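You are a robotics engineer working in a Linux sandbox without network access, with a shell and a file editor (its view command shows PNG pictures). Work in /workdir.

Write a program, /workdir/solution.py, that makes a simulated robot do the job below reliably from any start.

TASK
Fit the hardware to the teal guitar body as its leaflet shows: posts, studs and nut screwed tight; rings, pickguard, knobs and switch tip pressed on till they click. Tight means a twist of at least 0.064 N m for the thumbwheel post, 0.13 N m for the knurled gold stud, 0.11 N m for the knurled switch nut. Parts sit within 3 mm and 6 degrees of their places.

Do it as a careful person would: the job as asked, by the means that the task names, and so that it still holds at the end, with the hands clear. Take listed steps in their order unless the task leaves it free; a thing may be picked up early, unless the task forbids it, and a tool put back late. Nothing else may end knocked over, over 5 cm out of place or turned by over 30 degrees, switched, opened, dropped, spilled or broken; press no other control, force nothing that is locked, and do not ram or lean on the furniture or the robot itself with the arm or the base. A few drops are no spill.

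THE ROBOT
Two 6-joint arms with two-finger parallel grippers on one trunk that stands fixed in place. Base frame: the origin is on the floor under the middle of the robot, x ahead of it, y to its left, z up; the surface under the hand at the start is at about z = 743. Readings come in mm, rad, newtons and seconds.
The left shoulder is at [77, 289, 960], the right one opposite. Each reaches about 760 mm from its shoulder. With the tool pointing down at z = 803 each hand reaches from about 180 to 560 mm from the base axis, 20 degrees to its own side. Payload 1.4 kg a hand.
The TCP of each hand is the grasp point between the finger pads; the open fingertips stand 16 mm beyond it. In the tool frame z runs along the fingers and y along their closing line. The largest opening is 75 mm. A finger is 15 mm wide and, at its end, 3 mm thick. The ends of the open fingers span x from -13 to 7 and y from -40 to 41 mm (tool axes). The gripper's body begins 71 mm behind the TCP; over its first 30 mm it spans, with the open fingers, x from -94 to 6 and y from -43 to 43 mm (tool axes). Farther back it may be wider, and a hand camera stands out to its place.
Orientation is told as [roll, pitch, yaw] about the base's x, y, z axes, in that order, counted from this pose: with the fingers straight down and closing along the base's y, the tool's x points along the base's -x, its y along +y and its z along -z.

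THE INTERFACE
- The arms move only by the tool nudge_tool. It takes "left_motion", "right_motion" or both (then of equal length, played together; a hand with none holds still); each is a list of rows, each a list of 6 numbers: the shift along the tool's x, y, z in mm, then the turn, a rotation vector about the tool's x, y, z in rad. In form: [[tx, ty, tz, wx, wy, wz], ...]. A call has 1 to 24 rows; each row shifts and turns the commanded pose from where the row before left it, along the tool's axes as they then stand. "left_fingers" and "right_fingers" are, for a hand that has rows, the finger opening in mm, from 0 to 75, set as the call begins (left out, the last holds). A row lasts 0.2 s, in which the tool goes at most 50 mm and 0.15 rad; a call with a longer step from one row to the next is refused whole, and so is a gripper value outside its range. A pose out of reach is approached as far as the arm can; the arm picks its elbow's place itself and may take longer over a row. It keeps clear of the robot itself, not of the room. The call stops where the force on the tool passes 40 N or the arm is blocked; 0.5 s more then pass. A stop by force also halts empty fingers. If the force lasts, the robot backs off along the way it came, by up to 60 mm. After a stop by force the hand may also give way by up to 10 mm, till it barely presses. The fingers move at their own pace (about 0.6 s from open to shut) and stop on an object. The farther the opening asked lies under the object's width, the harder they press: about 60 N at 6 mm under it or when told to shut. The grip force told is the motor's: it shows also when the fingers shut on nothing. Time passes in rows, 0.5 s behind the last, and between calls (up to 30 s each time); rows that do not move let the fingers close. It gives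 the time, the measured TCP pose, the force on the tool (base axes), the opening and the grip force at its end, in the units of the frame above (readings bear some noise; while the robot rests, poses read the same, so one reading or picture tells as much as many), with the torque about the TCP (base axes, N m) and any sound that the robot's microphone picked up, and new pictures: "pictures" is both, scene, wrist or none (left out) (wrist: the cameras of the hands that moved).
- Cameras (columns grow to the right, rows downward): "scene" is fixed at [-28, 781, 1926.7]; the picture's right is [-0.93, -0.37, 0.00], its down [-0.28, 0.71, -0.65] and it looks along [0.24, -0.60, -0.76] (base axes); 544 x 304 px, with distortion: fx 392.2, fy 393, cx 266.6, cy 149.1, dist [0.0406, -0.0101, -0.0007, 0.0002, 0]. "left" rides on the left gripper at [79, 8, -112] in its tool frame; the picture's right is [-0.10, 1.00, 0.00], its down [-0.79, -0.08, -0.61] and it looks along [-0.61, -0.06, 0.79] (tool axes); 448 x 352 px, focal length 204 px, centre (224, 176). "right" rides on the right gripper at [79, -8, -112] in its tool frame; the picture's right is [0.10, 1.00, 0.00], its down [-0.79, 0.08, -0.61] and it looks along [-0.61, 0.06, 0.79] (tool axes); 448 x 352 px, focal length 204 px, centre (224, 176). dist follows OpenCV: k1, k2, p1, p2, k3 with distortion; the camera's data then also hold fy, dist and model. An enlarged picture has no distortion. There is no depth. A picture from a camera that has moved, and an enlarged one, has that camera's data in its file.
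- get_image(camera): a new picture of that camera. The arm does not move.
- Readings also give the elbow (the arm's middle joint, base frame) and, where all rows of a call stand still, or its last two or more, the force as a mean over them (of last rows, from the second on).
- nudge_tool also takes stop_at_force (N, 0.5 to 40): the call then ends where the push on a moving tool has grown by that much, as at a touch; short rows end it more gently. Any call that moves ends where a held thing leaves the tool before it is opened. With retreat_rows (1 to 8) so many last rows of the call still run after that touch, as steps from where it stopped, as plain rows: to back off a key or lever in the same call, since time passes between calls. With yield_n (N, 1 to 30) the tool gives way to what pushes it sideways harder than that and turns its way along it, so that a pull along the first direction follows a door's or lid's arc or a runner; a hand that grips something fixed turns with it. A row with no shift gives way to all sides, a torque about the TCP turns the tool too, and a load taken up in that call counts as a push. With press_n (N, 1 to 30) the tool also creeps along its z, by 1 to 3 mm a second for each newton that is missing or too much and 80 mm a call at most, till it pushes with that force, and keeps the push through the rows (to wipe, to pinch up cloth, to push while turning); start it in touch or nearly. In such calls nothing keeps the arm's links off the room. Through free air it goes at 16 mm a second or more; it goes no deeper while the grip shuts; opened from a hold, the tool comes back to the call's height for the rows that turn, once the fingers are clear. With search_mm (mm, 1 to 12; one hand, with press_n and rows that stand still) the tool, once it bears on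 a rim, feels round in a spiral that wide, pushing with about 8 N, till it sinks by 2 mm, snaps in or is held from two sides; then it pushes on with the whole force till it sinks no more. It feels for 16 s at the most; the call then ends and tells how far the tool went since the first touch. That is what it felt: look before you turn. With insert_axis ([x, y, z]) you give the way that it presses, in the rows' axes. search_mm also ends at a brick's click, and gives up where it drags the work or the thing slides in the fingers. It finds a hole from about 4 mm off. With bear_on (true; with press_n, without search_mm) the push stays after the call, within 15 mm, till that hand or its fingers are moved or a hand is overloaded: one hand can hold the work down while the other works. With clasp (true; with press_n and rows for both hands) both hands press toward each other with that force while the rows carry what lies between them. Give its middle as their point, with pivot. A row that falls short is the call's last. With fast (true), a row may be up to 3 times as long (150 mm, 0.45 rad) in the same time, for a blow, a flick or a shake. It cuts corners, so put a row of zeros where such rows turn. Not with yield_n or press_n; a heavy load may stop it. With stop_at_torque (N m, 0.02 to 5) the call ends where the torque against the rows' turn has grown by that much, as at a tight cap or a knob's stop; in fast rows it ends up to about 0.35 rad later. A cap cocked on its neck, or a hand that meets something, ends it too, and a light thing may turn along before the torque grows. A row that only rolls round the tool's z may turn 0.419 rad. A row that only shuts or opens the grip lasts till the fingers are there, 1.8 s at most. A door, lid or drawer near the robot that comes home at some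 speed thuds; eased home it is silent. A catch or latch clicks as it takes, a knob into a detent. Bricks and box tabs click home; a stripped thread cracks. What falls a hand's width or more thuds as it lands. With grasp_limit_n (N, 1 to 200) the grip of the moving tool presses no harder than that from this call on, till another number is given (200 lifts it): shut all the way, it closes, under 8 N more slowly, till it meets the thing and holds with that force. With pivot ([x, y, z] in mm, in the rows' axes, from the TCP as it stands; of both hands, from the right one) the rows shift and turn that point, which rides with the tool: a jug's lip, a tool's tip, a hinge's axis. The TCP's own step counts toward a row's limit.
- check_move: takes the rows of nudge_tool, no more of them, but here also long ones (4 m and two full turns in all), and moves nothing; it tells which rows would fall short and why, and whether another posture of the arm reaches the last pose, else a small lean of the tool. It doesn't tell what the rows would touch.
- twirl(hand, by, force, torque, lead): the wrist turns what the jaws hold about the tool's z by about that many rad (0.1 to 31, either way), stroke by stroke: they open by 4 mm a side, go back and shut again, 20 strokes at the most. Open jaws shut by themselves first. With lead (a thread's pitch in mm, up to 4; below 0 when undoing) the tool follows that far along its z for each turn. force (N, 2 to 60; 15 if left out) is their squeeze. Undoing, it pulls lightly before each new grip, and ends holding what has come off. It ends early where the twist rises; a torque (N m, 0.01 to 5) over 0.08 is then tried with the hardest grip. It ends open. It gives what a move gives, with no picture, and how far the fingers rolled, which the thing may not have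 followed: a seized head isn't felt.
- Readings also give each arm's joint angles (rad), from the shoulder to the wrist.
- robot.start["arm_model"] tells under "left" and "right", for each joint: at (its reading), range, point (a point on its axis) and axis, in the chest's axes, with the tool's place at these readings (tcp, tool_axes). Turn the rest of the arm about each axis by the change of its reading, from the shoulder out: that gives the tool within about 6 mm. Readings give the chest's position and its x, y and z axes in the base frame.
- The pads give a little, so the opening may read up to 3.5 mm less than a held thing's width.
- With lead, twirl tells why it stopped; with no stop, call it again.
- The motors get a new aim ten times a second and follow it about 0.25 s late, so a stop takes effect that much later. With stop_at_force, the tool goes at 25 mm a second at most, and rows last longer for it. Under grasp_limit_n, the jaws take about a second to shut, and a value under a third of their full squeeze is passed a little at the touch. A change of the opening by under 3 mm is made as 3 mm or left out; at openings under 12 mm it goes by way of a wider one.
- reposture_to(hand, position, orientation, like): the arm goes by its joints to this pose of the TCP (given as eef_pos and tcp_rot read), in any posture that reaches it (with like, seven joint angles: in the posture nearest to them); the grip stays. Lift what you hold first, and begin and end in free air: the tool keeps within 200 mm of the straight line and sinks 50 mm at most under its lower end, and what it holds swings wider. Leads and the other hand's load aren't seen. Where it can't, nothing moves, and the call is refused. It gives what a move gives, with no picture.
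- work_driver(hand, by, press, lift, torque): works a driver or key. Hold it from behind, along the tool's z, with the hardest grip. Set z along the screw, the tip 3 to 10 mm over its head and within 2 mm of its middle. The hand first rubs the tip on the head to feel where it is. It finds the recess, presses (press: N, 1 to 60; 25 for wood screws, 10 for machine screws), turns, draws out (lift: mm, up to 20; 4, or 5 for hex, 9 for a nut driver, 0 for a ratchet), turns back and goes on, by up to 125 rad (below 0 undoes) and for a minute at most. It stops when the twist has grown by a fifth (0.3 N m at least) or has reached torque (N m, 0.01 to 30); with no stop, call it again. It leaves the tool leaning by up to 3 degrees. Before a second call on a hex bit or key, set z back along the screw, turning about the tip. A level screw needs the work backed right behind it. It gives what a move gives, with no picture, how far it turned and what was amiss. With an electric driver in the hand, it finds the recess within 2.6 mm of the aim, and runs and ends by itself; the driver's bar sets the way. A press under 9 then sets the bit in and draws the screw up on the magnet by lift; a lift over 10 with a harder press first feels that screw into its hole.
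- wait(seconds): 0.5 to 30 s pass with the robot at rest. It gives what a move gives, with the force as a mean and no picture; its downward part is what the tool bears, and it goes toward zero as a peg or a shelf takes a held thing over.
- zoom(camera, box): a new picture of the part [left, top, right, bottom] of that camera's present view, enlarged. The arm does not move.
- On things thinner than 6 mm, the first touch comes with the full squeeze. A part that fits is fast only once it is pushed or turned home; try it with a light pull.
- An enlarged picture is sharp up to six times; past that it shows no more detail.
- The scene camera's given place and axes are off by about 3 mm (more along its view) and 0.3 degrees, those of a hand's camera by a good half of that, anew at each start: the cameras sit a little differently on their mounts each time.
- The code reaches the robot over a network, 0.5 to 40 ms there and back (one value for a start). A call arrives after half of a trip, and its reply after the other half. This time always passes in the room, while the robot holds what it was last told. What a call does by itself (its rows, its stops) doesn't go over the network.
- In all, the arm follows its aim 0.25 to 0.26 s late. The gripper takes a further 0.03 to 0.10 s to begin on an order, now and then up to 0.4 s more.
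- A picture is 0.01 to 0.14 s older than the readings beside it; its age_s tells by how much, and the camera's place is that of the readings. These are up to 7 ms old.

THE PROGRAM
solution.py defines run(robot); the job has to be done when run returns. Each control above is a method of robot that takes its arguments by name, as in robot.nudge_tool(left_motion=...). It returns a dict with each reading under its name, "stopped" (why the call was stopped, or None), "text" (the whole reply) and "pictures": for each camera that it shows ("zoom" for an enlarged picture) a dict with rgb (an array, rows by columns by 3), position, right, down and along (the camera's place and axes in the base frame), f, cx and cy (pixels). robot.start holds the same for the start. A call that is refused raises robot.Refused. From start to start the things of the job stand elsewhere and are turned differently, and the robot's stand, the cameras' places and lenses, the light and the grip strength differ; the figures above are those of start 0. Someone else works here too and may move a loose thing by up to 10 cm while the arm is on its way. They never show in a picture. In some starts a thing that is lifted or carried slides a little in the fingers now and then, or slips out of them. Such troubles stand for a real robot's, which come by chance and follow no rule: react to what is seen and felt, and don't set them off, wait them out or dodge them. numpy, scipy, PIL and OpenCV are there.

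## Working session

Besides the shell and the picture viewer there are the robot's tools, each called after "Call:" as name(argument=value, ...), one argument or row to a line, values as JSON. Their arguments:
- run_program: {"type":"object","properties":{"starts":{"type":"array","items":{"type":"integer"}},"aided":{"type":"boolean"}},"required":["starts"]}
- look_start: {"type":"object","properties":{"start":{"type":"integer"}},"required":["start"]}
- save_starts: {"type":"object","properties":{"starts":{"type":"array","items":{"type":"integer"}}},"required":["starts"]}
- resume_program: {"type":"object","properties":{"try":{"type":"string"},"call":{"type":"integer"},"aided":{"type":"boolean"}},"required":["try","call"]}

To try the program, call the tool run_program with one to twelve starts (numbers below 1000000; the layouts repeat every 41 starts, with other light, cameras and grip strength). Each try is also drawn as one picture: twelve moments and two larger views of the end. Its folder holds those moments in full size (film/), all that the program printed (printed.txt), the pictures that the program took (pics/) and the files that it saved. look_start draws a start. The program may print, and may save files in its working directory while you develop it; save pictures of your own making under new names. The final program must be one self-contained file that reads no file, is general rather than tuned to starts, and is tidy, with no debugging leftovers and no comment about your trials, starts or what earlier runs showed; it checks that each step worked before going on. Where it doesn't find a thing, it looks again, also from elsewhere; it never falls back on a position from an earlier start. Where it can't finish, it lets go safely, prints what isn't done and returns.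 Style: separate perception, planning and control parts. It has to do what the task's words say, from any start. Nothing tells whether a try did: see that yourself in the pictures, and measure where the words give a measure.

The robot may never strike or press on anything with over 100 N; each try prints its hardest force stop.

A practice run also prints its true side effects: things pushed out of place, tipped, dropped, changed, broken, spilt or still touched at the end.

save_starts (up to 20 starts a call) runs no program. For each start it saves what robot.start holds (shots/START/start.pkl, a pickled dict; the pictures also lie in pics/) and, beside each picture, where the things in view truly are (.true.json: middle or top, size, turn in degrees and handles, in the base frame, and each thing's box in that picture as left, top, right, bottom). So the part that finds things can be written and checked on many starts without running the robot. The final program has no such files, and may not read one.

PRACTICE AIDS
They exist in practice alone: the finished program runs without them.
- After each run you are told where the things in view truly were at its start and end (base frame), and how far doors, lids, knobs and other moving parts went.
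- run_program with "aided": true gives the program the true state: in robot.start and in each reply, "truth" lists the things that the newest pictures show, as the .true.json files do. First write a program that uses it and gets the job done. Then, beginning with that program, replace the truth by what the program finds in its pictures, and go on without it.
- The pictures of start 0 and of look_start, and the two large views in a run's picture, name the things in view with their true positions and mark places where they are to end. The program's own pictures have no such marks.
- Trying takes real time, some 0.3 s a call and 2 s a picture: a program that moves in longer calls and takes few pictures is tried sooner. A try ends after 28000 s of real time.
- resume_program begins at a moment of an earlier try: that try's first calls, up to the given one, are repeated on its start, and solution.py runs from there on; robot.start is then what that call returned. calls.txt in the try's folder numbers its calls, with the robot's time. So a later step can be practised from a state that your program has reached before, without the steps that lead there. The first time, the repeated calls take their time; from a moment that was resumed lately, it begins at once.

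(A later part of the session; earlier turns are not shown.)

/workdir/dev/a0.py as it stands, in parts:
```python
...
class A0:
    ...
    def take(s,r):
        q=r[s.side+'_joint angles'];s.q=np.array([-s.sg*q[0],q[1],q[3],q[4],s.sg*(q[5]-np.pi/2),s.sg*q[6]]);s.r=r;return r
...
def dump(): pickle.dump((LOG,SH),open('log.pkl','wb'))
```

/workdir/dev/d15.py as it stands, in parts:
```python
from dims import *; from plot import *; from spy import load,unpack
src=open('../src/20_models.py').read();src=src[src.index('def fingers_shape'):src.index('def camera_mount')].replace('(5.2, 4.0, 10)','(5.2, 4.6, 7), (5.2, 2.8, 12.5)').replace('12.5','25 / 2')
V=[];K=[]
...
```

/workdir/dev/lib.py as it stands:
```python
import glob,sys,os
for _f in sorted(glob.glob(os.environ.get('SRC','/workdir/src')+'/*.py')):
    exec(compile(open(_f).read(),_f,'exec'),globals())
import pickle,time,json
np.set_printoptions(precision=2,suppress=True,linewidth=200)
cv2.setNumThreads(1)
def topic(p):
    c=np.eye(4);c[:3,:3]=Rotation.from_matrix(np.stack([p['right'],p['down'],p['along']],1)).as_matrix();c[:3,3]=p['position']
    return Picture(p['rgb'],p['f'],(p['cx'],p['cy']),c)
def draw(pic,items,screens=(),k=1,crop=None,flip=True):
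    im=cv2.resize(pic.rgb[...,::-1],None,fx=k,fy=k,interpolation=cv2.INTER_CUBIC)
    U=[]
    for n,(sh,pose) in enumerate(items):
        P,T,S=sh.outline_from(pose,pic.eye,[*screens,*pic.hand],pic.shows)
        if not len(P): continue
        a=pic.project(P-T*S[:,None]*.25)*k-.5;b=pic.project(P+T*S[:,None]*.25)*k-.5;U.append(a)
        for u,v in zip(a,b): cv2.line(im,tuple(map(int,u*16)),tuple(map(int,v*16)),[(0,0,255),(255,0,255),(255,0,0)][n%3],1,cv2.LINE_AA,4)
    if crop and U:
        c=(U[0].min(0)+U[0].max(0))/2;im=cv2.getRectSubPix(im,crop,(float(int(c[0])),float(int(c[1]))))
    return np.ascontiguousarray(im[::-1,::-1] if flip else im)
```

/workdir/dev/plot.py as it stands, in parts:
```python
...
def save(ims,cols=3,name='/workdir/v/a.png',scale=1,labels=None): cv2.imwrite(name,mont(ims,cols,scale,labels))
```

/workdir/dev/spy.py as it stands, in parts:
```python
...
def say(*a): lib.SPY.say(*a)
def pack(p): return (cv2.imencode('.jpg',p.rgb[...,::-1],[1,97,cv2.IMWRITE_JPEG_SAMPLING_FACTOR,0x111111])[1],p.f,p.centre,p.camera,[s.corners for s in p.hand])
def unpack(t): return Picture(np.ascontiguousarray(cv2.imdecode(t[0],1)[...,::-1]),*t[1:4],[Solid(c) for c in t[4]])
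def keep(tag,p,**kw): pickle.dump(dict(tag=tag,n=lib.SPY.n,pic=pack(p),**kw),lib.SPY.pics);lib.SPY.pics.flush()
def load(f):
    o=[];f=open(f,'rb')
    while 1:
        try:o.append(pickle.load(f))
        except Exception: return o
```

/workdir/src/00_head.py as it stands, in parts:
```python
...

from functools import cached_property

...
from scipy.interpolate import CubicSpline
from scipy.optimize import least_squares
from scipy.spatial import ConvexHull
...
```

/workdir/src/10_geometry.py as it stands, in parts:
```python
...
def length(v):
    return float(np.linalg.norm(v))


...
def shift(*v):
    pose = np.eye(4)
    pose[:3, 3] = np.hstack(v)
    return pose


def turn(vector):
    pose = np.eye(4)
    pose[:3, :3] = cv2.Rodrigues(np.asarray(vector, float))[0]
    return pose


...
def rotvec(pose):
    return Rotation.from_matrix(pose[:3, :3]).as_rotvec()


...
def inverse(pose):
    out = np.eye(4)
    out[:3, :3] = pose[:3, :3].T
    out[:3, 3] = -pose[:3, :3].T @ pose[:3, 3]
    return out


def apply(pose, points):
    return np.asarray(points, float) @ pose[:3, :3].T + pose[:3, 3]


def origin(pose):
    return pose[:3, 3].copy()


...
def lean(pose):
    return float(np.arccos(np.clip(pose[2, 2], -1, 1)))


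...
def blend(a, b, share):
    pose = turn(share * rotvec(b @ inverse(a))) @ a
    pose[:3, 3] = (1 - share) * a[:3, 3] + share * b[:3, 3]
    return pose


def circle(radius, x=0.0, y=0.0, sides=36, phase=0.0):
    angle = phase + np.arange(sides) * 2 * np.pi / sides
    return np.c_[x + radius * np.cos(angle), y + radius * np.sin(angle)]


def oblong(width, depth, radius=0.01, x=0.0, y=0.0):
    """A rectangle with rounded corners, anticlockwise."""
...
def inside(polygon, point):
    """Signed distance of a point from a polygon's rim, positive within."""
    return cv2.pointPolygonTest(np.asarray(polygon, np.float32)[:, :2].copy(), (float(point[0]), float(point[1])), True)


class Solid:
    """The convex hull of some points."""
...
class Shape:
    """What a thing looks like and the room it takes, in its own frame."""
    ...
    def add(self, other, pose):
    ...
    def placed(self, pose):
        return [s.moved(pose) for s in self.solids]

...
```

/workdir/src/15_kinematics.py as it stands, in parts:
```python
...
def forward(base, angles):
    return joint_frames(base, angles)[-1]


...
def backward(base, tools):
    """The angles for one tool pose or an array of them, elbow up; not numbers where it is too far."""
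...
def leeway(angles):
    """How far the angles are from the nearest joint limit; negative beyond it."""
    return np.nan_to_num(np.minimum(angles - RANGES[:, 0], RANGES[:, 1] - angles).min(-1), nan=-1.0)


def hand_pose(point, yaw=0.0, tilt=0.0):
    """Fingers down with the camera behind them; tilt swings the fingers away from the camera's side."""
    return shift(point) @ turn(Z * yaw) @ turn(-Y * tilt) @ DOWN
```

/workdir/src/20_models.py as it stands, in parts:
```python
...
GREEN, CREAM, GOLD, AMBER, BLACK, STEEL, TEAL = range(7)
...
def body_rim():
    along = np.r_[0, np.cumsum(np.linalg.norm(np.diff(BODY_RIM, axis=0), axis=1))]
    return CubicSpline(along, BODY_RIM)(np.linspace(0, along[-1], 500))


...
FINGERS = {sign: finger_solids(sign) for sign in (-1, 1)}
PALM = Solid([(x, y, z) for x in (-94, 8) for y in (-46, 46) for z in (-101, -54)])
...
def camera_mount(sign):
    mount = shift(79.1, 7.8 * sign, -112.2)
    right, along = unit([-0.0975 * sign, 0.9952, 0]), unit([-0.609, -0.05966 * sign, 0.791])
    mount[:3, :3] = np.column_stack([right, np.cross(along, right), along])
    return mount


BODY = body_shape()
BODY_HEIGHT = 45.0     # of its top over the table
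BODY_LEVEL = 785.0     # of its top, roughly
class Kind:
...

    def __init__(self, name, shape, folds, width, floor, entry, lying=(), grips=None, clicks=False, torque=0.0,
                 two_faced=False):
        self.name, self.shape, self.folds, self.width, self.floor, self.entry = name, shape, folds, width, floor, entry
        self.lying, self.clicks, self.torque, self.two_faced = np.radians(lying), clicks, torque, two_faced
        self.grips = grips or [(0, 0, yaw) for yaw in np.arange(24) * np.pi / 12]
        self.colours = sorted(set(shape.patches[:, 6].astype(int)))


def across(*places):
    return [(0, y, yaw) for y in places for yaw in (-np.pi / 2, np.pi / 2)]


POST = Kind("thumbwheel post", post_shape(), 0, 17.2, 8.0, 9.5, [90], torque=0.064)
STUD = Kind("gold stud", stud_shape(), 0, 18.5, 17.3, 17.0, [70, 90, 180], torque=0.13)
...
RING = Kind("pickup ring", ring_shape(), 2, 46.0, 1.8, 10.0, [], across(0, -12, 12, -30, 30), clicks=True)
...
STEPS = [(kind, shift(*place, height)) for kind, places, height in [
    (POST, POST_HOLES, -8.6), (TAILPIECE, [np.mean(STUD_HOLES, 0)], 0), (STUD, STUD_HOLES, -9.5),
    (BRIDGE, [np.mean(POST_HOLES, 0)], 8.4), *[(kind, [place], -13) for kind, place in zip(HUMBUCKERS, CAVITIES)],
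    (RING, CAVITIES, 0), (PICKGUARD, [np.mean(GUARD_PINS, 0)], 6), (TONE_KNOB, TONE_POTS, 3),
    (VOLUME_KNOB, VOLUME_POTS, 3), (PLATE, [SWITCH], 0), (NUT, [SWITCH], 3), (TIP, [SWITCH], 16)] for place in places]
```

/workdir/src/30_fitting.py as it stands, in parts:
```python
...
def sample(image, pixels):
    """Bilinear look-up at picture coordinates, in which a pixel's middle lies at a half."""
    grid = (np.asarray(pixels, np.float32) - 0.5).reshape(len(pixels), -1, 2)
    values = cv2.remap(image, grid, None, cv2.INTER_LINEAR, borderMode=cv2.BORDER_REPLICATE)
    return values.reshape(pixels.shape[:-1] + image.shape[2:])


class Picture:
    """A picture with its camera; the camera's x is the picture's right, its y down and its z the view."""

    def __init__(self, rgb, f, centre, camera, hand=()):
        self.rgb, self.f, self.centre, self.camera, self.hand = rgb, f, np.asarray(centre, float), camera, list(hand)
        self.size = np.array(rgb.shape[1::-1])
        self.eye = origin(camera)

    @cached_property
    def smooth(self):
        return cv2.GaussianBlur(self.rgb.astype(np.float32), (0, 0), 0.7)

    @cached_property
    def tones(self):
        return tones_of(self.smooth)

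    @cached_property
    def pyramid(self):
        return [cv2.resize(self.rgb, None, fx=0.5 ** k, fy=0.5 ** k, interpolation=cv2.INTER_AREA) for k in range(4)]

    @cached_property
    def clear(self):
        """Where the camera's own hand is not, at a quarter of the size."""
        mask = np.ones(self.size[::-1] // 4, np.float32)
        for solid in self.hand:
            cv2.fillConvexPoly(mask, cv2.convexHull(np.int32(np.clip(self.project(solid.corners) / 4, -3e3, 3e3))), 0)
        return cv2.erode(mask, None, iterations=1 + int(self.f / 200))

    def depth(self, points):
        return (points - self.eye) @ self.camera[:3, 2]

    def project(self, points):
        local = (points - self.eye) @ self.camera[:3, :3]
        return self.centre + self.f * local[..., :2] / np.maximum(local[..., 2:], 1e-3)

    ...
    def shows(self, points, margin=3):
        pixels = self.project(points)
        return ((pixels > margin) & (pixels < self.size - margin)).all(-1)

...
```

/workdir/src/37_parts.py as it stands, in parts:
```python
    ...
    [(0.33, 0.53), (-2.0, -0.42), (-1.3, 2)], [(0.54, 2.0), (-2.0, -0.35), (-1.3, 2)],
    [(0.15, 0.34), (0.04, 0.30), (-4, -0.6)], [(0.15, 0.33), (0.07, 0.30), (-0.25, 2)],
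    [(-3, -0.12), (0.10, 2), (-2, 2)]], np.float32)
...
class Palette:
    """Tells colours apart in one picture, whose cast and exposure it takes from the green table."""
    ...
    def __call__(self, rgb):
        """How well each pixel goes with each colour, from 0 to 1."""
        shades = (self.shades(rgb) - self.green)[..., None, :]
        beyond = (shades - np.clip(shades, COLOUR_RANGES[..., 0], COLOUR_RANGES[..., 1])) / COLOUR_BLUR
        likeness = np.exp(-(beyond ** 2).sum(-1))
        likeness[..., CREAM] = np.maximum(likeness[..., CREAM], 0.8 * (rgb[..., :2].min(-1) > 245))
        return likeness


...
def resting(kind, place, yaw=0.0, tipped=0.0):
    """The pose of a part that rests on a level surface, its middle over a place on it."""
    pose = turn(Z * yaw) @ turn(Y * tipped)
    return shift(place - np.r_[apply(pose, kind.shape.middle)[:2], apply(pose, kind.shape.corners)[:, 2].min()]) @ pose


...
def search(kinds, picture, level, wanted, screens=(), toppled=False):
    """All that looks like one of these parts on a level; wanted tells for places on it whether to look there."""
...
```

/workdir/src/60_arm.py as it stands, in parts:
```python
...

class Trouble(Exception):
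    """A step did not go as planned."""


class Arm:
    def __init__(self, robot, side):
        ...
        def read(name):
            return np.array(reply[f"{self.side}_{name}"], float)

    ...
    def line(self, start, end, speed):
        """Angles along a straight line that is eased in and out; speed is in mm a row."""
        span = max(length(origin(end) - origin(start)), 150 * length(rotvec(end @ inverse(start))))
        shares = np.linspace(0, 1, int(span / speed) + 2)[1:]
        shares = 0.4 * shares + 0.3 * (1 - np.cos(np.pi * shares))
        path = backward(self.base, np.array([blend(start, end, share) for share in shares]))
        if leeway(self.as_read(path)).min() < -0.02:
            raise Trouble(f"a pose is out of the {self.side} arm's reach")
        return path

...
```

```bash
cd /workdir && python - <<'E'
import re
p='src/37_parts.py';s=open(p).read()
s=s.replace("[(0.15, 0.34), (0.04, 0.30), (-4, -0.6)], [(0.15, 0.33), (0.07, 0.30), (-0.25, 2)],","[(0.15, 0.34), (0.04, 0.30), (-4, -0.45)], [(0.15, 0.33), (0.05, 0.30), (-0.1, 2)],")
s=s.replace("0.8 * (rgb[..., :2].min(-1) > 245)","0.8 * (rgb[..., :2].min(-1) > 235)")
open(p,'w').write(s)
p='src/30_fitting.py';s=open(p).read()
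old=s[s.index("    @cached_property\n    def clear(self):"):s.index("    def depth(self, points):")]
new='''    @cached_property
    def clear(self):
        return self.clear_of(self.hand)

    def clear_of(self, solids):
        """Where the solids are not, at a quarter of the size."""
        mask = np.ones(self.size[::-1] // 4, np.float32)
        for solid in solids:
            if self.depth(solid.middle) > 0:
                cv2.fillConvexPoly(mask, cv2.convexHull(np.int32(np.clip(self.project(solid.corners) / 4, -3e3, 3e3))), 0)
        return cv2.erode(mask, None, iterations=1 + int(self.f / 200))

'''
s=s.replace(old,new);open(p,'w').write(s)
p='src/20_models.py';s=open(p).read()
s=s.replace("self.grips = grips or [(0, 0, yaw) for yaw in np.arange(24) * np.pi / 12]","self.grips = grips")
s=s.replace("lying=(), grips=None, clicks=False, torque=0.0,\n                 two_faced=False):","lying=(), grips=((0, 0, 0),), clicks=False,\n                 torque=0.0, two_faced=False):")
s=s.replace("return [(0, y, yaw) for y in places for yaw in (-np.pi / 2, np.pi / 2)]","return [(0, y, np.pi / 2) for y in places]")
open(p,'w').write(s)
p='src/00_head.py';s=open(p).read()
s=s.replace("from functools import cached_property","from functools import cache, cached_property").replace("import least_squares","import least_squares, linear_sum_assignment")
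open(p,'w').write(s)
E
cat > src/40_bench.py <<'E'
# =====================================================================================================
# PERCEPTION 4: what lies where on the bench, and how high things stand there
# =====================================================================================================

CELL, GRID_CORNER, GRID_SIZE = 2.0, np.array([-60.0, -860.0]), np.array([500, 880])
GRID = GRID_CORNER + CELL * np.dstack(np.meshgrid(*map(np.arange, GRID_SIZE), indexing="ij"))
RACK_HEIGHT, CLUTTER_HEIGHT, TALL = 13.5, 28.0, 600.0
MAT = oblong(470, 340, x=-38)
TRUNK_FRONT, TRUNK_TOP = 105.0, 930.0


def cells(points):
    index = np.clip(np.rint((points[..., :2] - GRID_CORNER) / CELL), 0, GRID_SIZE - 1).astype(np.int32)
    return index[..., 0], index[..., 1]


def disc(radius):
    return cv2.getStructuringElement(cv2.MORPH_ELLIPSE, (2 * round(radius / CELL) + 1,) * 2)


def footprint(outline):
    return cv2.fillPoly(np.zeros(GRID_SIZE, np.uint8), [np.stack(cells(outline)[::-1], 1)], 1) > 0


def grown(mask, radius):
    return cv2.distanceTransform(np.uint8(~mask), cv2.DIST_L2, 5) * CELL <= radius


def shrunk(mask, radius):
    return ~grown(~mask, radius)


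class Relief:
    """Heights on the grid."""

    def __init__(self, heights, solids=()):
        heights = np.float32(heights).copy()
        for solid in solids:
            corners = np.stack(cells(solid.corners)[::-1], 1)
            low, high = corners.min(0), corners.max(0) + 1
            window = heights[low[1]:high[1], low[0]:high[0]]
            top = cv2.fillConvexPoly(np.zeros_like(window), cv2.convexHull(corners - low), solid.corners[:, 2].max())
            np.maximum(window, top, out=window)
        self.maps = {0: heights}

    def widened(self, margin):
        if margin not in self.maps:
            self.maps[margin] = cv2.dilate(self.maps[0], disc(margin))
        return self.maps[margin]

    def clearance(self, points, margin):
        """How high a set of points is over everything within a margin of them."""
        return (points[..., 2] - self.widened(margin)[cells(points)]).min(-1)


class Part:
    """One piece of hardware. It has no pose while it is not known where it is, and a seat once it is fitted."""

    def __init__(self, kind):
        self.kind, self.pose, self.seat = kind, None, None

    @property
    def middle(self):
        return apply(self.pose, self.kind.shape.middle)

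    @property
    def solids(self):
        return [] if self.pose is None else self.kind.shape.placed(self.pose)


def overlap(a, b):
    """Whether two parts or finds cannot both be where they seem to be."""
    small, large = sorted((a, b), key=lambda thing: thing.kind.shape.radius)
    if large.kind is RING and small.kind.shape.radius < 25:
        return False
    outline = cv2.convexHull(np.float32(apply(large.pose, large.kind.shape.corners)[:, :2]))[:, 0]
    return inside(outline, small.middle) > -2


def assign(parts, finds, least):
    """Give parts the poses of the finds that suit them best, taken all together."""
    places = []
    for find in sorted(finds, key=lambda f: -f.merit - 0.003 * f.kind.shape.radius):
        place = next((place for place in places if overlap(place[0], find)), None)
        if place is None:
            places.append([find])
        elif find.kind.shape.radius > 0.6 * place[0].kind.shape.radius:
            place.append(find)
    options = [[[find for find in place if find.kind is part.kind] for place in places] for part in parts]
    scores = np.array([[sum(w * find.merit for w, find in zip((1, 0.1), fitting)) for fitting in row] for row in options])
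    for row, column in zip(*linear_sum_assignment(np.maximum(scores.reshape(len(parts), -1), least), maximize=True)):
        if scores[row, column] > least:
            parts[row].pose = options[row][column][0].pose
            say('  assigned', parts[row].kind.name, scores[row, column], parts[row].middle, lean(parts[row].pose))  #D


class Bench:
    """All that is known of the workplace."""

    def __init__(self, body):
        self.body, self.table = body, body[2, 3] - BODY_HEIGHT
        self.parts = [Part(kind) for kind, _ in STEPS]
        self.seen, self.green, self.covered = np.zeros((3, *GRID_SIZE), bool)
        self.ground = np.full(GRID_SIZE, self.table + CLUTTER_HEIGHT)
        self.guitar = Shape().add(BODY, np.eye(4))

    @property
    def missing(self):
        return [part for part in self.parts if part.pose is None]

    def solids(self, without=None):
        return [solid for part in self.parts if part is not without for solid in part.solids]

    def on_body(self, outline):
        return apply(self.body, np.c_[outline, np.zeros(len(outline))])

    def move_body(self, pose):
        self.body = pose
        for part in self.parts:
            if part.seat is not None:
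                part.pose = pose @ part.seat

    def record_fitted(self, part, seat):
        part.seat, part.pose = seat, self.body @ seat
        self.guitar.add(part.kind.shape, seat)

    def chart(self, pictures):
        """Work out the heights of everything but the guitar and its parts, from where the table is not bare."""
        points = np.dstack([GRID, np.full(GRID_SIZE, self.table)])
        for picture in pictures:
            pixels = np.clip(picture.project(points), -1e4, 1e4) / 4
            seen = picture.shows(points) & (sample(picture.clear, pixels) > 0.5)
            green = sample(np.float32(Palette(picture)(picture.pyramid[2])[..., GREEN]), pixels) > 0.3
            self.seen |= seen
            self.green |= seen & green
            self.covered |= seen & ~green & (sample(picture.clear_of(self.solids()), pixels) > 0.5)
        mat = footprint(self.on_body(MAT))
        bare = grown(shrunk(self.green, 4), 4) | mat
        tall = grown(shrunk(~bare, 48), 64) & ~bare
        near, far = cells(np.array([[150, 0], [340, 0]]))[0]
        table_begins = near + (~tall[near:far]).argmax(0)
        before_table = (np.arange(GRID_SIZE[0])[:, None] < table_begins) & (~tall[near:far]).any(0)
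        things = grown(shrunk(self.covered & ~bare & ~tall, 3), 3)
        _, labels, boxes, _ = cv2.connectedComponentsWithStats(np.uint8(grown(things, 10)))
        heights = np.where(boxes[:, 2:4].max(1) > 130, RACK_HEIGHT, CLUTTER_HEIGHT)[labels]
        self.ground = self.table + np.select([before_table, tall, things], [0, TALL, heights], 0)

    def relief(self, without=None):
        heights = np.where(footprint(self.on_body(body_rim())), self.body[2, 3], self.ground)
        heights = np.maximum(heights, np.where(GRID[..., 0] < TRUNK_FRONT, TRUNK_TOP, 0))
        return Relief(heights, BODY.placed(self.body) + self.solids(without))

    def free_spots(self, part):
        """Places, some way apart, on the table or the body's top where a part can be put down with room round it."""
        heights = self.relief(part).widened(0)
        top = footprint(self.on_body(body_rim())) & ~footprint(self.on_body(oblong(330, 96, x=5)))
        flat = (self.green & (heights < self.table + 0.5)) | (shrunk(top, 4) & (heights < self.body[2, 3] + 0.5))
        room = cv2.distanceTransform(np.uint8(flat), cv2.DIST_L2, 5) * CELL - part.kind.shape.radius
        room = np.where((GRID[..., 0] < 620) & (np.abs(GRID[..., 1]) < 620), np.minimum(room, 30), 0)
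        spots = []
        while room.max() > 6:
            cell = np.unravel_index(room.argmax(), room.shape)
            spots.append(np.r_[GRID[cell], heights[cell]])
            cv2.circle(room, (int(cell[1]), int(cell[0])), int(55 / CELL), 0, -1)
        return spots
E
cat > src/50_planning.py <<'E'
# =====================================================================================================
# PLANNING: which hand takes a part how, where it is put down on the way, and the paths between
# =====================================================================================================

PAD = np.array([-0.3, 0, 11.5])     # the middle of a fingertip's pad
FINGERTIP = np.array([(-4.8, 0, 16.3), (5.0, 0, 16.3)])
PICK_GAP, RELEASE_GAP = 5.0, 2.5    # between each open finger and the part
MOVE_COST = 4.0                     # of putting a part down and taking it again


def points_on(solid, pitch):
    """Points on a solid's surface, about a pitch apart."""
    shares = np.array([(i, j, 24 - i - j) for i in range(25) for j in range(25 - i)]) / 24
    points = np.vstack([solid.corners, *(shares @ solid.corners[ConvexHull(solid.corners).simplices])])
    spaced = np.unique(np.rint(points / pitch), axis=0, return_index=True)[1]
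    return points[np.union1d(spaced, np.arange(len(solid.corners)))]


FINGER_POINTS = np.vstack([points_on(FINGERS[1][0], 7), points_on(FINGERS[1][1], 25)])
BULK_POINTS = np.vstack([points_on(solid, 40) for solid in (
    PALM, Solid([(x, y, z) for x in (-90, 4) for y in (-42, 42) for z in (-210, -101)]),
    Solid([(79 + x, y, -112 + z) for x, z in ((4, 12), (-14, -2), (8, -30), (26, -12)) for y in (-25, 25)]))])


def finger_points(opening):
    return np.vstack([(FINGER_POINTS + Y * opening / 2) * [1, sign, 1] for sign in (-1, 1)])


def carried_by(tools, points):
    return points @ np.swapaxes(tools[..., :3, :3], -1, -2) + tools[..., None, :3, 3]


def tilt_of(tools):
    return np.arctan2(-tools[..., 2, 0], -tools[..., 2, 2])


def elbow_room(arm, tools):
    """How freely the arm can still move about these poses (rad); a nearly straight elbow counts as a limit."""
    angles = arm.as_read(backward(arm.base, tools))
    return np.minimum(leeway(angles), np.nan_to_num(angles[..., 2] - 0.5) / 2)


def pose_costs(arm, tools, opening, relief):
    """How awkward each tool pose is; infinite where it is out of reach or touches something."""
    room, tilt, side = elbow_room(arm, tools), tilt_of(tools), np.abs(tools[..., 2, 1])
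    possible = (room > 0.03) & (tilt > -0.85) & (tilt < 1.0) & (side < 0.45)
    possible[possible] = elbow_room(arm, shift(0, 0, 45) @ tools[possible]) > 0
    cost = (30 * np.maximum(0.3 - room, 0) ** 2 + 4 * tilt ** 2 + 30 * side ** 2)[possible]
    fingers, bulk = (carried_by(tools[possible], points) for points in (finger_points(opening), BULK_POINTS))
    for points, margin, headroom, penalty in ((fingers, 0, -1.5, np.inf), (fingers, 2, -1.5, 3), (fingers, 6, -1.5, 0.7),
                                              (bulk, 4, 2, np.inf), (bulk, 12, 7, 3), (bulk, 24, 14, 1)):
        cost += np.where(relief.clearance(points, margin) < headroom, penalty, 0)
    costs = np.full(possible.shape, np.inf)
    costs[possible] = cost
    return costs


@cache
def grasps_of(kind):
    """Tool poses in a part's frame, and a cost for each that grows away from the part's middle."""
    grasps, costs = [], []
    for x, y, yaw in kind.grips:
        for tilt in np.radians(np.arange(-180, 180, 5)):
            hand = hand_pose(0 * Z, yaw, tilt) @ shift(-PAD)
            grasps.append(shift(x, y, kind.floor + max(-apply(hand, FINGERTIP)[:, 2].min(), 4)) @ hand)
            costs.append(np.hypot(x, y) / 12)
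    return np.array(grasps), np.array(costs)


def look_alikes(kind, pose):
    """The poses that a part's symmetry makes equal to this one."""
    if not kind.folds and lean(pose) > 0.05:
        pose = pose @ turn(Z * np.arctan2(pose[2, 1], pose[2, 0]))
    count = kind.folds or 24
    return np.array([pose @ turn(Z * 2 * np.pi * k / count) for k in range(count)])


class Station:
    """A pose of a part; for each arm and grasp, the cost of holding it there and the tool pose that does it."""

    def __init__(self, kind, pose, arms, relief, fitting=False):
        grasps, grasp_costs = grasps_of(kind)
        tools = look_alikes(kind, pose)[:, None] @ grasps
        if lean(pose) > 0.8:
            sunk = apply(pose, kind.shape.corners)[:, 2].min() + 0.8 - carried_by(tools, FINGERTIP)[..., 2].min(-1)
            tools[..., 2, 3] += np.clip(sunk, 0, 3.5)
        opening = kind.width + 2 * (RELEASE_GAP if fitting else PICK_GAP)
        costs = np.array([pose_costs(arm, tools, opening, relief) for arm in arms]) + grasp_costs / 2
        if fitting:
            costs += (40 if kind.torque else 15) * tilt_of(tools) ** 2 + grasp_costs
        self.pose, self.costs = pose, costs.min(1)
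        self.tools = tools[costs.argmin(1), np.arange(len(grasps))]


class Move:
    """One arm takes a part with the tool at one pose, and brings the part to a target."""

    def __init__(self, arm, tool, target, last):
        self.arm, self.tool, self.target, self.last = arm, tool, target, last


def resting_poses(bench, part):
    """Poses in which a part might be put down between two moves."""
    kind = part.kind
    ways = [(yaw, 0) for yaw in np.arange(0, 2 * np.pi / (kind.folds or 12), np.pi / 6)]
    if lean(part.pose) > 0.8 and not kind.folds:
        ways += [(yaw, kind.lying[0]) for yaw in np.arange(8) * np.pi / 4 if len(kind.lying)]
    return [resting(kind, spot, *way) for spot in bench.free_spots(part) for way in ways
            if spot[2] < bench.table + 1 or not way[1]]


def next_move(bench, arms, part, goal=None):
    """The first move of the cheapest chain that takes a part to its goal or, with none, out of the way."""
    kind, relief = part.kind, bench.relief(part)
    start = Station(kind, part.pose, arms, relief)
    stations = [] if goal is None else [Station(kind, goal, arms, relief, fitting=True)]
    if goal is None or (start.costs + stations[0].costs).min() > start.costs.min() + stations[0].costs.min() + MOVE_COST:
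        stations += [Station(kind, pose, arms, relief) for pose in resting_poses(bench, part)]
    if not stations:
        raise Trouble(f"there is no room to put the {kind.name} down")
    costs = np.array([station.costs for station in stations])
    remaining = np.array([length(origin(station.pose) - part.middle) / 400 for station in stations])
    if goal is not None:
        stopover = remaining + MOVE_COST * (2 if kind in (POST, STUD) else 1)
        remaining = np.r_[0, np.full(len(stations) - 1, np.inf)]
        for _ in range(3):
            onward = (costs + remaining[:, None, None]).min(0)
            remaining = np.minimum(remaining, (costs + onward).min((1, 2)) + stopover)
    totals = start.costs + costs + remaining[:, None, None]
    station, arm, grasp = np.unravel_index(totals.argmin(), totals.shape)
    say('plan', kind.name, 'n', len(stations), 'total', totals.min(), 'pick', start.costs[arm, grasp], 'put', costs[station, arm, grasp], arms[arm].side, 'tilt', tilt_of(start.tools[arm, grasp]), tilt_of(stations[station].tools[arm, grasp]), 'from', part.middle, 'to', station, origin(stations[station].pose), 'mins', start.costs.min(1), costs[0].min(1))  #D
    if np.isinf(totals.min()):
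        raise Trouble(f"the hands have no way to move the {kind.name}")
    return Move(arms[arm], start.tools[arm, grasp], stations[station].pose, goal is not None and station == 0)


def paced(arm, path, speed):
    """A dense path of angles, cut into rows that are eased in and out; speed is in mm a row."""
    places = forward(arm.base, path)[:, :3, 3]
    steps = np.maximum(np.linalg.norm(np.diff(places, axis=0), axis=1), 300 * np.abs(np.diff(path, axis=0)).max(1))
    along = np.r_[0, np.cumsum(steps + 1e-6)]
    return np.column_stack([np.interp(eased(along[-1] / speed) * along[-1], along, joint) for joint in path.T])


def route(arm, goal, relief, load, opening, speed):
    """Angles that take the tool to a pose: over what is low, and round what is tall."""
    start, end = arm.angles, backward(arm.base, goal)
    if leeway(arm.as_read(end)) < -0.02:
        raise Trouble(f"a pose is out of the {arm.side} arm's reach")
    points = np.vstack([finger_points(opening), BULK_POINTS, load])
    tucked = [np.r_[angles[0], 0.25, 1.8, 1.09, 0, 0] for angles in (start, (start + end) / 2, end)]
    options = []
    for vias in ([], tucked[1:2], tucked[:1], tucked[2:], tucked[::2]):
        stops = [start, *vias, end]
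        tools = forward(arm.base, np.vstack([np.linspace(a, b, 60) for a, b in zip(stops, stops[1:])]))
        for margin in (12, 4, 0):
            lift = np.maximum(16 - relief.clearance(carried_by(tools, points), margin), 0)
            scrapes = (lift > 200).sum()
            lift[lift > 200] = 0
            lift = np.minimum(np.maximum.accumulate(lift), np.maximum.accumulate(lift[::-1])[::-1])
            window = np.lib.stride_tricks.sliding_window_view
            lift = window(window(np.pad(lift, 16, "edge"), 17).max(1), 17).mean(1)
            raised = tools.copy()
            raised[:, 2, 3] += lift
            path = backward(arm.base, raised)
            if leeway(arm.as_read(path)).min() > -0.15:
                options.append((scrapes * 3 + len(vias) + (12 - margin) / 2, len(options), path))
        if options and min(options)[0] <= len(vias):
            break
    if not options:
        raise Trouble(f"the {arm.side} arm has no free way")
    path = min(options)[2]
    legs = [np.linspace(start, path[0], 8), path, np.linspace(path[-1], end, 8)]
    return np.vstack([paced(arm, leg, speed) for leg in legs if np.ptp(leg, axis=0).max() > 1e-4] + [end])


def viewpoint(arm, eye, yaw, tilt, relief=None):
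    """The tool pose nearest to a wished place of its camera that the arm can take."""
    changes = np.random.default_rng(0).normal(size=(600, 5)) * np.linspace(0, 4, 600)[:, None]
    tools = np.array([hand_pose(eye + 40 * c[:3], yaw + 0.2 * c[3], tilt + 0.08 * c[4]) for c in changes])
    tools = tools @ shift(-origin(arm.mount))
    good = (elbow_room(arm, tools) > 0.06) & (tools[:, 2, 3] > BODY_LEVEL + 65) & (tools[:, 0, 3] > 230)
    if relief is not None:
        good &= relief.clearance(carried_by(tools, np.vstack([finger_points(75), BULK_POINTS])), 24) > 20
    if not good.any():
        raise Trouble(f"the {arm.side} arm cannot look from there")
    return tools[good][np.argmin((changes[good] ** 2).sum(1))]
E
python - <<'E'
p='/workdir/src/10_geometry.py';s=open(p).read()
s=s.replace('''def circle(''','''def eased(count):
    """Shares of a way, in a little more than so many steps, that begin and end gently."""
    shares = np.linspace(0, 1, int(count) + 2)[1:]
    return 0.4 * shares + 0.3 * (1 - np.cos(np.pi * shares))


def circle(''');open(p,'w').write(s)
p='/workdir/src/60_arm.py';s=open(p).read()
s=s.replace('''        shares = np.linspace(0, 1, int(span / speed) + 2)[1:]
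        shares = 0.4 * shares + 0.3 * (1 - np.cos(np.pi * shares))
        path = backward(self.base, np.array([blend(start, end, share) for share in shares]))''','''        path = backward(self.base, np.array([blend(start, end, share) for share in eased(span / speed)]))''')
s=s.replace('''class Trouble(Exception):
    """A step did not go as planned."""


''','')
open(p,'w').write(s)
open('/workdir/src/00_head.py','a').write('''

class Trouble(Exception):
    """A step did not go as planned."""
''')
p='/workdir/dev/lib.py';s=open(p).read()
s+='''SPY=None
def say(*a):
    a=[round(float(x),2) if isinstance(x,(float,np.floating)) else x for x in a]
    SPY.say(*a) if SPY else print(*a)
def pack(p): return (cv2.imencode('.jpg',p.rgb[...,::-1],[1,97,cv2.IMWRITE_JPEG_SAMPLING_FACTOR,0x111111])[1],p.f,p.centre,p.camera,[s.corners for s in p.hand])
def unpack(t): return Picture(np.ascontiguousarray(cv2.imdecode(t[0],1)[...,::-1]),*t[1:4],[Solid(c) for c in t[4]])
def keep(tag,p,**kw):
    if SPY: pickle.dump(dict(tag=tag,n=SPY.n,pic=pack(p),**kw),SPY.pics);SPY.pics.flush()
KINDS={k.name:k for k,_ in STEPS}
def six(T): return np.r_[origin(T),np.degrees(rotvec(T))]
'''
open(p,'w').write(s)
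p='/workdir/dev/spy.py';s=open(p).read()
s=''.join(l for l in s.splitlines(True) if not l.startswith(('def say','def pack','def unpack','def keep')));open(p,'w').write(s)
E
cat > dev/d27.py <<'E'
from spy import *; from plot import *
class FA:
    def __init__(s,side): s.side=side;s.sign=1 if side=='left' else -1;s.base=np.array([60,300.*s.sign,959.9]);s.mount=camera_mount(s.sign)
    def as_read(s,q): return q
ims=[];print(len(FINGER_POINTS),len(BULK_POINTS))
for st in map(int,sys.argv[2:]):
    D=[d for d in load(f'../runs/011_start{st}/pics.pkl') if d['tag']=='survey'];P=[unpack(d['pic']) for d in D];b=Bench(D[0]['G']);t=time.time()
    mat=footprint(b.on_body(oblong(420,290,x=-38)))
    def wanted(Q): return ~mat[cells(Q)]&(apply(inverse(b.body),Q)[...,0]<500)&(Q[...,0]>150)&(Q[...,0]<830)
    F=[f for p in P for f in search(list(KINDS.values()),p,b.table,wanted)];import lib;s0=lib.say;lib.say=lambda*a:0;assign(b.parts,F,.72);lib.say=s0;print(st,time.time()-t,[p.kind.name for p in b.missing])
    if b.missing:
        F+=[f for p in P for f in search({q.kind for q in b.missing},p,b.table,wanted,b.solids(),True)]
        assign(b.missing,[f for f in F if not any(q.pose is not None and overlap(f,q) for q in b.parts)],.5);print(time.time()-t,[p.kind.name for p in b.missing])
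    t=time.time();b.chart(P);h=b.relief().widened(0)-b.table;print('chart',time.time()-t)
    im=cv2.applyColorMap(np.uint8(np.clip(h*3,0,255)),cv2.COLORMAP_TURBO)
    for s in b.free_spots(b.parts[-1]): cv2.circle(im,tuple(int(v) for v in cells(s)[::-1]),2,(255,255,255),-1)
    ims.append(np.ascontiguousarray(im[:50:-1,-60:60:-1]));arms=[FA('left'),FA('right')]
    for part,(k,seat) in zip(b.parts,STEPS):
        t=time.time()
        if part.pose is not None:
            L=[];lib.say=lambda*a:L.append(a)
            try: next_move(b,arms,part,b.body@seat)
            except Trouble as e: print(e)
            lib.say=s0
            if L and L[0][5]>4: say(*L[0],time.time()-t)
        b.record_fitted(part,seat)
save(ims,1,name=sys.argv[1])
E
cd dev; (python d27.py ../v/a.png 1 2 3 > /tmp/o1 2>&1 & python d27.py ../v/b.png 7 11 15 > /tmp/o2 2>&1; wait); cat /tmp/o1 /tmp/o2; python -c "
import cv2,numpy as np
cv2.imwrite('/workdir/v/a.png',np.hstack([cv2.imread('/workdir/v/a.png'),cv2.imread('/workdir/v/b.png')]))"
```

```text
82 64
1 23.46029043197632 ['gold stud', 'switch nut']
  assigned gold stud 0.7 [186.66 328.99 760.46] 0.01
  assigned switch nut 0.76 [432.97 244.35 751.79] 0.02
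49.48315501213074 []
chart 0.6247406005859375
plan thumbwheel post n 87 total 13.31 pick 3.09 put 1.95 left tilt 0.69 0.7 from [634.29 198.82 756.61] to 21 [554.   270.   742.28] mins [3.09  inf] [0. 0.] 0.8
plan pickup ring n 97 total 8.24 pick 2.33 put 5.91 right tilt 0.53 0.52 from [ 631.78 -425.09  747.72] to 0 [ 372.53 -113.83  787.28] mins [ inf 1.82] [2.55 0.7 ] 0.35
plan switch plate n 82 total 6.8 pick 4.49 put 2.32 right tilt -0.35 -0.35 from [ 351.43 -543.57  745.94] to 0 [ 461.26 -226.25  787.28] mins [ inf 2.13] [12.45  0.  ] 0.73
plan switch nut n 102 total 5.17 pick 0.0 put 0.0 left tilt 0.02 -0.0 from [432.97 244.35 751.79] to 62 [348.    82.   787.28] mins [ 0.   12.59] [28.6  0.7] 0.95
plan switch tip n 103 total 5.35 pick 0.0 put 0.0 left tilt -0.02 -0.0 from [290.45 396.   755.07] to 56 [240.   168.   742.28] mins [ 0. inf] [13.31  0.7 ] 0.93
2 23.5981228351593 ['gold stud', 'switch plate']
  assigned gold stud 0.67 [232.38 174.09 757.22] 0.03
  assigned switch plate 0.99 [ 396.33 -560.76  744.14] 0.27
45.62298035621643 []
chart 0.6222085952758789
plan gold stud n 95 total 10.44 pick 2.06 put 8.38 left tilt 0.42 0.44 from [617.93 126.15 754.55] to 0 [411.17 -72.16 774.75] mins [1.16 5.93] [2.07 0.  ] 0.91
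plan black humbucker n 187 total 9.21 pick 5.59 put 3.62 right tilt 0.47 0.44 from [ 218.33 -636.74  753.57] to 0 [ 371.51 -166.73  771.25] mins [ inf 4.98] [3.27 0.  ] 0.5
plan pickup ring n 121 total 8.0 pick 2.09 put 5.91 right tilt 0.51 0.52 from [ 610.81 -466.81  744.02] to 0 [ 371.51 -166.73  784.25] mins [ inf 1.78] [3.97 0.7 ] 0.44
the hands have no way to move the pickup ring
plan pickup ring n 1 total inf pick inf put inf left tilt -3.13 3.14 from [ 381.38 -663.37  746.26] to 0 [ 372.31 -222.73  784.25] mins [inf inf] [16.62  0.7 ] 0.03
the hands have no way to move the pickguard
plan pickguard n 1 total inf pick inf put inf left tilt -3.13 3.14 from [ 490.58 -516.86  756.94] to 0 [ 301.75 -253.74  790.25] mins [inf inf] [8.13 0.78] 0.03
the hands have no way to move the black knob
plan black knob n 1 total inf pick inf put inf left tilt -3.14 3.14 from [530.52 184.65 742.02] to 0 [271.84 -50.14 787.26] mins [inf inf] [0. 0.] 0.04
plan switch tip n 105 total 5.08 pick 0.0 put 0.0 left tilt -0.02 -0.0 from [244.28 275.94 751.05] to 3 [240.   126.   739.25] mins [0.   1.54] [inf 0.7] 0.97
3 23.76326298713684 ['thumbwheel post', 'black knob', 'switch plate']
  assigned thumbwheel post 0.6 [345.01 250.78 760.54] 0.34
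  assigned black knob 0.81 [407.05 496.92 744.89] 3.12
  assigned switch plate 0.78 [ 502.83 -435.01  742.36] 0.01
59.61653804779053 []
chart 0.5835955142974854
the hands have no way to move the tailpiece
plan tailpiece n 1 total inf pick inf put inf left tilt -3.12 3.14 from [618.84 325.6  743.41] to 0 [466.31 119.8  785.61] mins [inf inf] [0.01 7.82] 0.02
the hands have no way to move the gold stud
plan gold stud n 1 total inf pick inf put inf left tilt 3.13 3.14 from [518.66 320.52 758.05] to 0 [507.31 119.35 776.11] mins [inf inf] [ 0.76 17.62] 0.04
plan gold stud n 63 total 14.88 pick 3.34 put 3.05 left tilt 0.86 0.87 from [732.22 281.35 756.29] to 16 [560.   260.   740.61] mins [3.34  inf] [0.   6.91] 0.66
plan cream humbucker n 103 total 7.82 pick 2.45 put 5.37 right tilt 0.47 0.44 from [ 352.79 -432.12  749.19] to 0 [464.04 -86.19 772.61] mins [ inf 2.12] [4.39 0.14] 0.29
the hands have no way to move the pickup ring
plan pickup ring n 1 total inf pick inf put inf left tilt -3.13 3.14 from [ 687.27 -306.1   744.01] to 0 [465.28  25.81 785.61] mins [inf inf] [1.32 2.37] 0.03
the hands have no way to move the pickup ring
plan pickup ring n 1 total inf pick inf put inf left tilt 3.14 3.14 from [ 519.   -457.81  748.14] to 0 [464.04 -86.19 785.61] mins [inf inf] [5.1  0.84] 0.03
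the hands have no way to move the black knob
plan black knob n 444 total inf pick 0.0 put inf left tilt 0.02 3.14 from [407.05 496.92 744.89] to 0 [386.05  96.69 788.61] mins [ 0. inf] [0.  0.3] 2.87
the hands have no way to move the amber knob
plan amber knob n 1 total inf pick inf put inf left tilt 3.14 3.14 from [706.43 330.43 743.48] to 0 [367.48  44.89 788.61] mins [inf inf] [0. 0.] 0.06
the hands have no way to move the amber knob
plan amber knob n 1 total inf pick inf put inf left tilt 3.14 3.14 from [328.  302.8 742.4] to 0 [339.99  91.19 788.61] mins [inf inf] [0. 0.] 0.07
plan switch plate n 55 total 8.02 pick 2.81 put 5.21 right tilt -0.53 -0.52 from [ 502.83 -435.01  742.36] to 0 [ 547.37 -147.11  785.61] mins [ inf 2.49] [12.4   0.22] 0.6
plan switch nut n 71 total 5.32 pick 0.03 put 0.03 left tilt -0.08 -0.09 from [335.32 258.24 749.22] to 56 [282.   146.   740.61] mins [0.   2.05] [28.54  0.94] 0.66
plan switch tip n 67 total 9.32 pick 1.61 put 1.49 left tilt 0.62 0.61 from [658.81 413.4  751.21] to 56 [282.   146.   740.61] mins [1.61  inf] [13.24  1.02] 0.63
82 64
7 23.93272566795349 ['gold stud', 'pickup ring', 'switch plate', 'switch nut']
  assigned gold stud 0.71 [416.92 203.68 759.63] 0.02
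  assigned pickup ring 0.67 [ 465.62 -635.56  749.81] 0.03
  assigned switch plate 1.0 [ 540.51 -515.44  748.76] 0.56
  assigned switch nut 0.52 [638.52 134.69 743.03] 0.01
65.14882779121399 []
chart 0.6678030490875244
plan thumbwheel post n 66 total 11.01 pick 1.32 put 1.1 left tilt 0.54 0.52 from [628.91 129.49 759.85] to 33 [420.    52.   742.35] mins [1.32  inf] [16.61  0.  ] 0.75
plan tailpiece n 49 total 4.72 pick 0.77 put 3.95 left tilt 0.43 0.44 from [549.14 260.24 749.8 ] to 0 [459.97 -76.72 787.35] mins [0.02  inf] [3.95 0.14] 0.17
plan gold stud n 67 total 10.95 pick 0.84 put 0.12 left tilt -0.17 -0.17 from [549.27  69.02 763.3 ] to 33 [440.   -30.   787.35] mins [0.59 1.74] [12.35  1.49] 0.69
plan bridge n 79 total 5.18 pick 0.53 put 0.0 left tilt -0.0 -0.0 from [417.8  324.14 749.5 ] to 33 [378.    86.   742.35] mins [0.53  inf] [7.9 0. ] 0.3
plan cream humbucker n 103 total 13.15 pick 4.89 put 3.88 right tilt 0.91 0.87 from [ 357.46 -656.96  756.64] to 92 [ 302.   -514.    742.35] mins [ inf 4.89] [inf  0.] 0.53
plan amber knob n 68 total 7.2 pick 1.99 put 5.21 left tilt 0.53 0.52 from [619.02  61.16 751.78] to 0 [ 362.18 -152.99  790.35] mins [1.6 inf] [1.39 0.  ] 0.67
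the hands have no way to move the switch nut
plan switch nut n 1 total inf pick inf put inf left tilt 3.13 3.14 from [638.52 134.69 743.03] to 0 [ 544.7  -342.48  790.35] mins [inf inf] [inf 0.7] 0.04
plan switch tip n 78 total 10.22 pick 2.84 put 1.95 left tilt 0.7 0.7 from [682.69 122.95 752.39] to 37 [440.   -30.   787.35] mins [2.84  inf] [ inf 0.71] 0.89
11 25.312180757522583 ['thumbwheel post']
  assigned thumbwheel post 0.71 [438.5  160.94 750.55] 1.56
39.7192006111145 []
chart 0.6004652976989746
plan thumbwheel post n 671 total 21.54 pick 0.0 put 0.0 left tilt 0.01 -0.0 from [438.5  160.94 750.55] to 529 [446.   185.   749.48] mins [0.   3.82] [2.42 0.  ] 3.27
plan tailpiece n 103 total 7.23 pick 2.02 put 5.21 left tilt 0.51 0.52 from [634.63 159.78 747.01] to 0 [372.04 -71.45 785.91] mins [1.56  inf] [0.41 0.  ] 0.27
plan cream humbucker n 223 total 8.91 pick 3.04 put 1.68 right tilt 0.56 0.52 from [ 265.89 -638.29  753.47] to 142 [ 314.  -580.   740.9] mins [ inf 3.04] [inf  0.] 0.56
the hands have no way to move the pickup ring
plan pickup ring n 1 total inf pick inf put inf left tilt 3.13 3.14 from [ 612.42 -479.77  746.16] to 0 [ 374.03 -221.44  785.9 ] mins [inf inf] [19.43  0.7 ] 0.02
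the hands have no way to move the pickguard
plan pickguard n 1 total inf pick inf put inf left tilt -3.12 3.14 from [ 501.18 -513.63  757.89] to 0 [ 303.43 -252.38  791.9 ] mins [inf inf] [8.13 0.78] 0.03
plan switch tip n 99 total 6.11 pick 0.52 put 0.12 left tilt -0.18 -0.17 from [586.24 250.19 752.37] to 55 [308.  136.  740.9] mins [0.49  inf] [inf 0.7] 0.93
15 23.05243182182312 ['gold stud']
  assigned gold stud 0.7 [470.64 325.89 758.49] 0.31
35.852914571762085 []
chart 0.5805363655090332
plan thumbwheel post n 83 total 14.25 pick 3.46 put 2.47 left tilt 0.78 0.79 from [661.42 242.34 757.36] to 63 [566.  292.  742.1] mins [3.46  inf] [0.   0.24] 0.86
the hands have no way to move the gold stud
plan gold stud n 1 total inf pick inf put inf left tilt -2.83 3.14 from [470.64 325.89 758.49] to 0 [377.47  71.62 777.6 ] mins [inf inf] [0.  0.8] 0.05
plan cream humbucker n 115 total 5.8 pick 0.83 put 0.76 right tilt -0.45 -0.44 from [ 335.55 -479.58  752.34] to 91 [ 368.  -402.   742.1] mins [ inf 0.83] [5.83 0.  ] 0.32
plan pickup ring n 67 total 11.04 pick 3.25 put 7.79 right tilt 0.62 0.61 from [ 603.74 -428.62  746.34] to 0 [418.31 -22.45 787.1 ] mins [ inf 3.18] [1.08 0.73] 0.24
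the hands have no way to move the pickguard
plan pickguard n 1 total inf pick inf put inf left tilt -3.11 3.14 from [ 531.24 -379.82  758.63] to 0 [ 347.16 -108.33  793.1 ] mins [inf inf] [1.64 0.78] 0.03
plan switch nut n 94 total 4.92 pick 0.01 put 0.0 left tilt -0.04 -0.0 from [378.07 432.83 753.46] to 70 [236.  182.  742.1] mins [0.01  inf] [28.68  0.  ] 0.86
plan switch tip n 93 total 5.08 pick 0.0 put 0.0 left tilt -0.01 -0.0 from [256.09 259.56 754.35] to 70 [236.  184.  742.1] mins [0.   2.55] [13.4  0.7] 0.85
```

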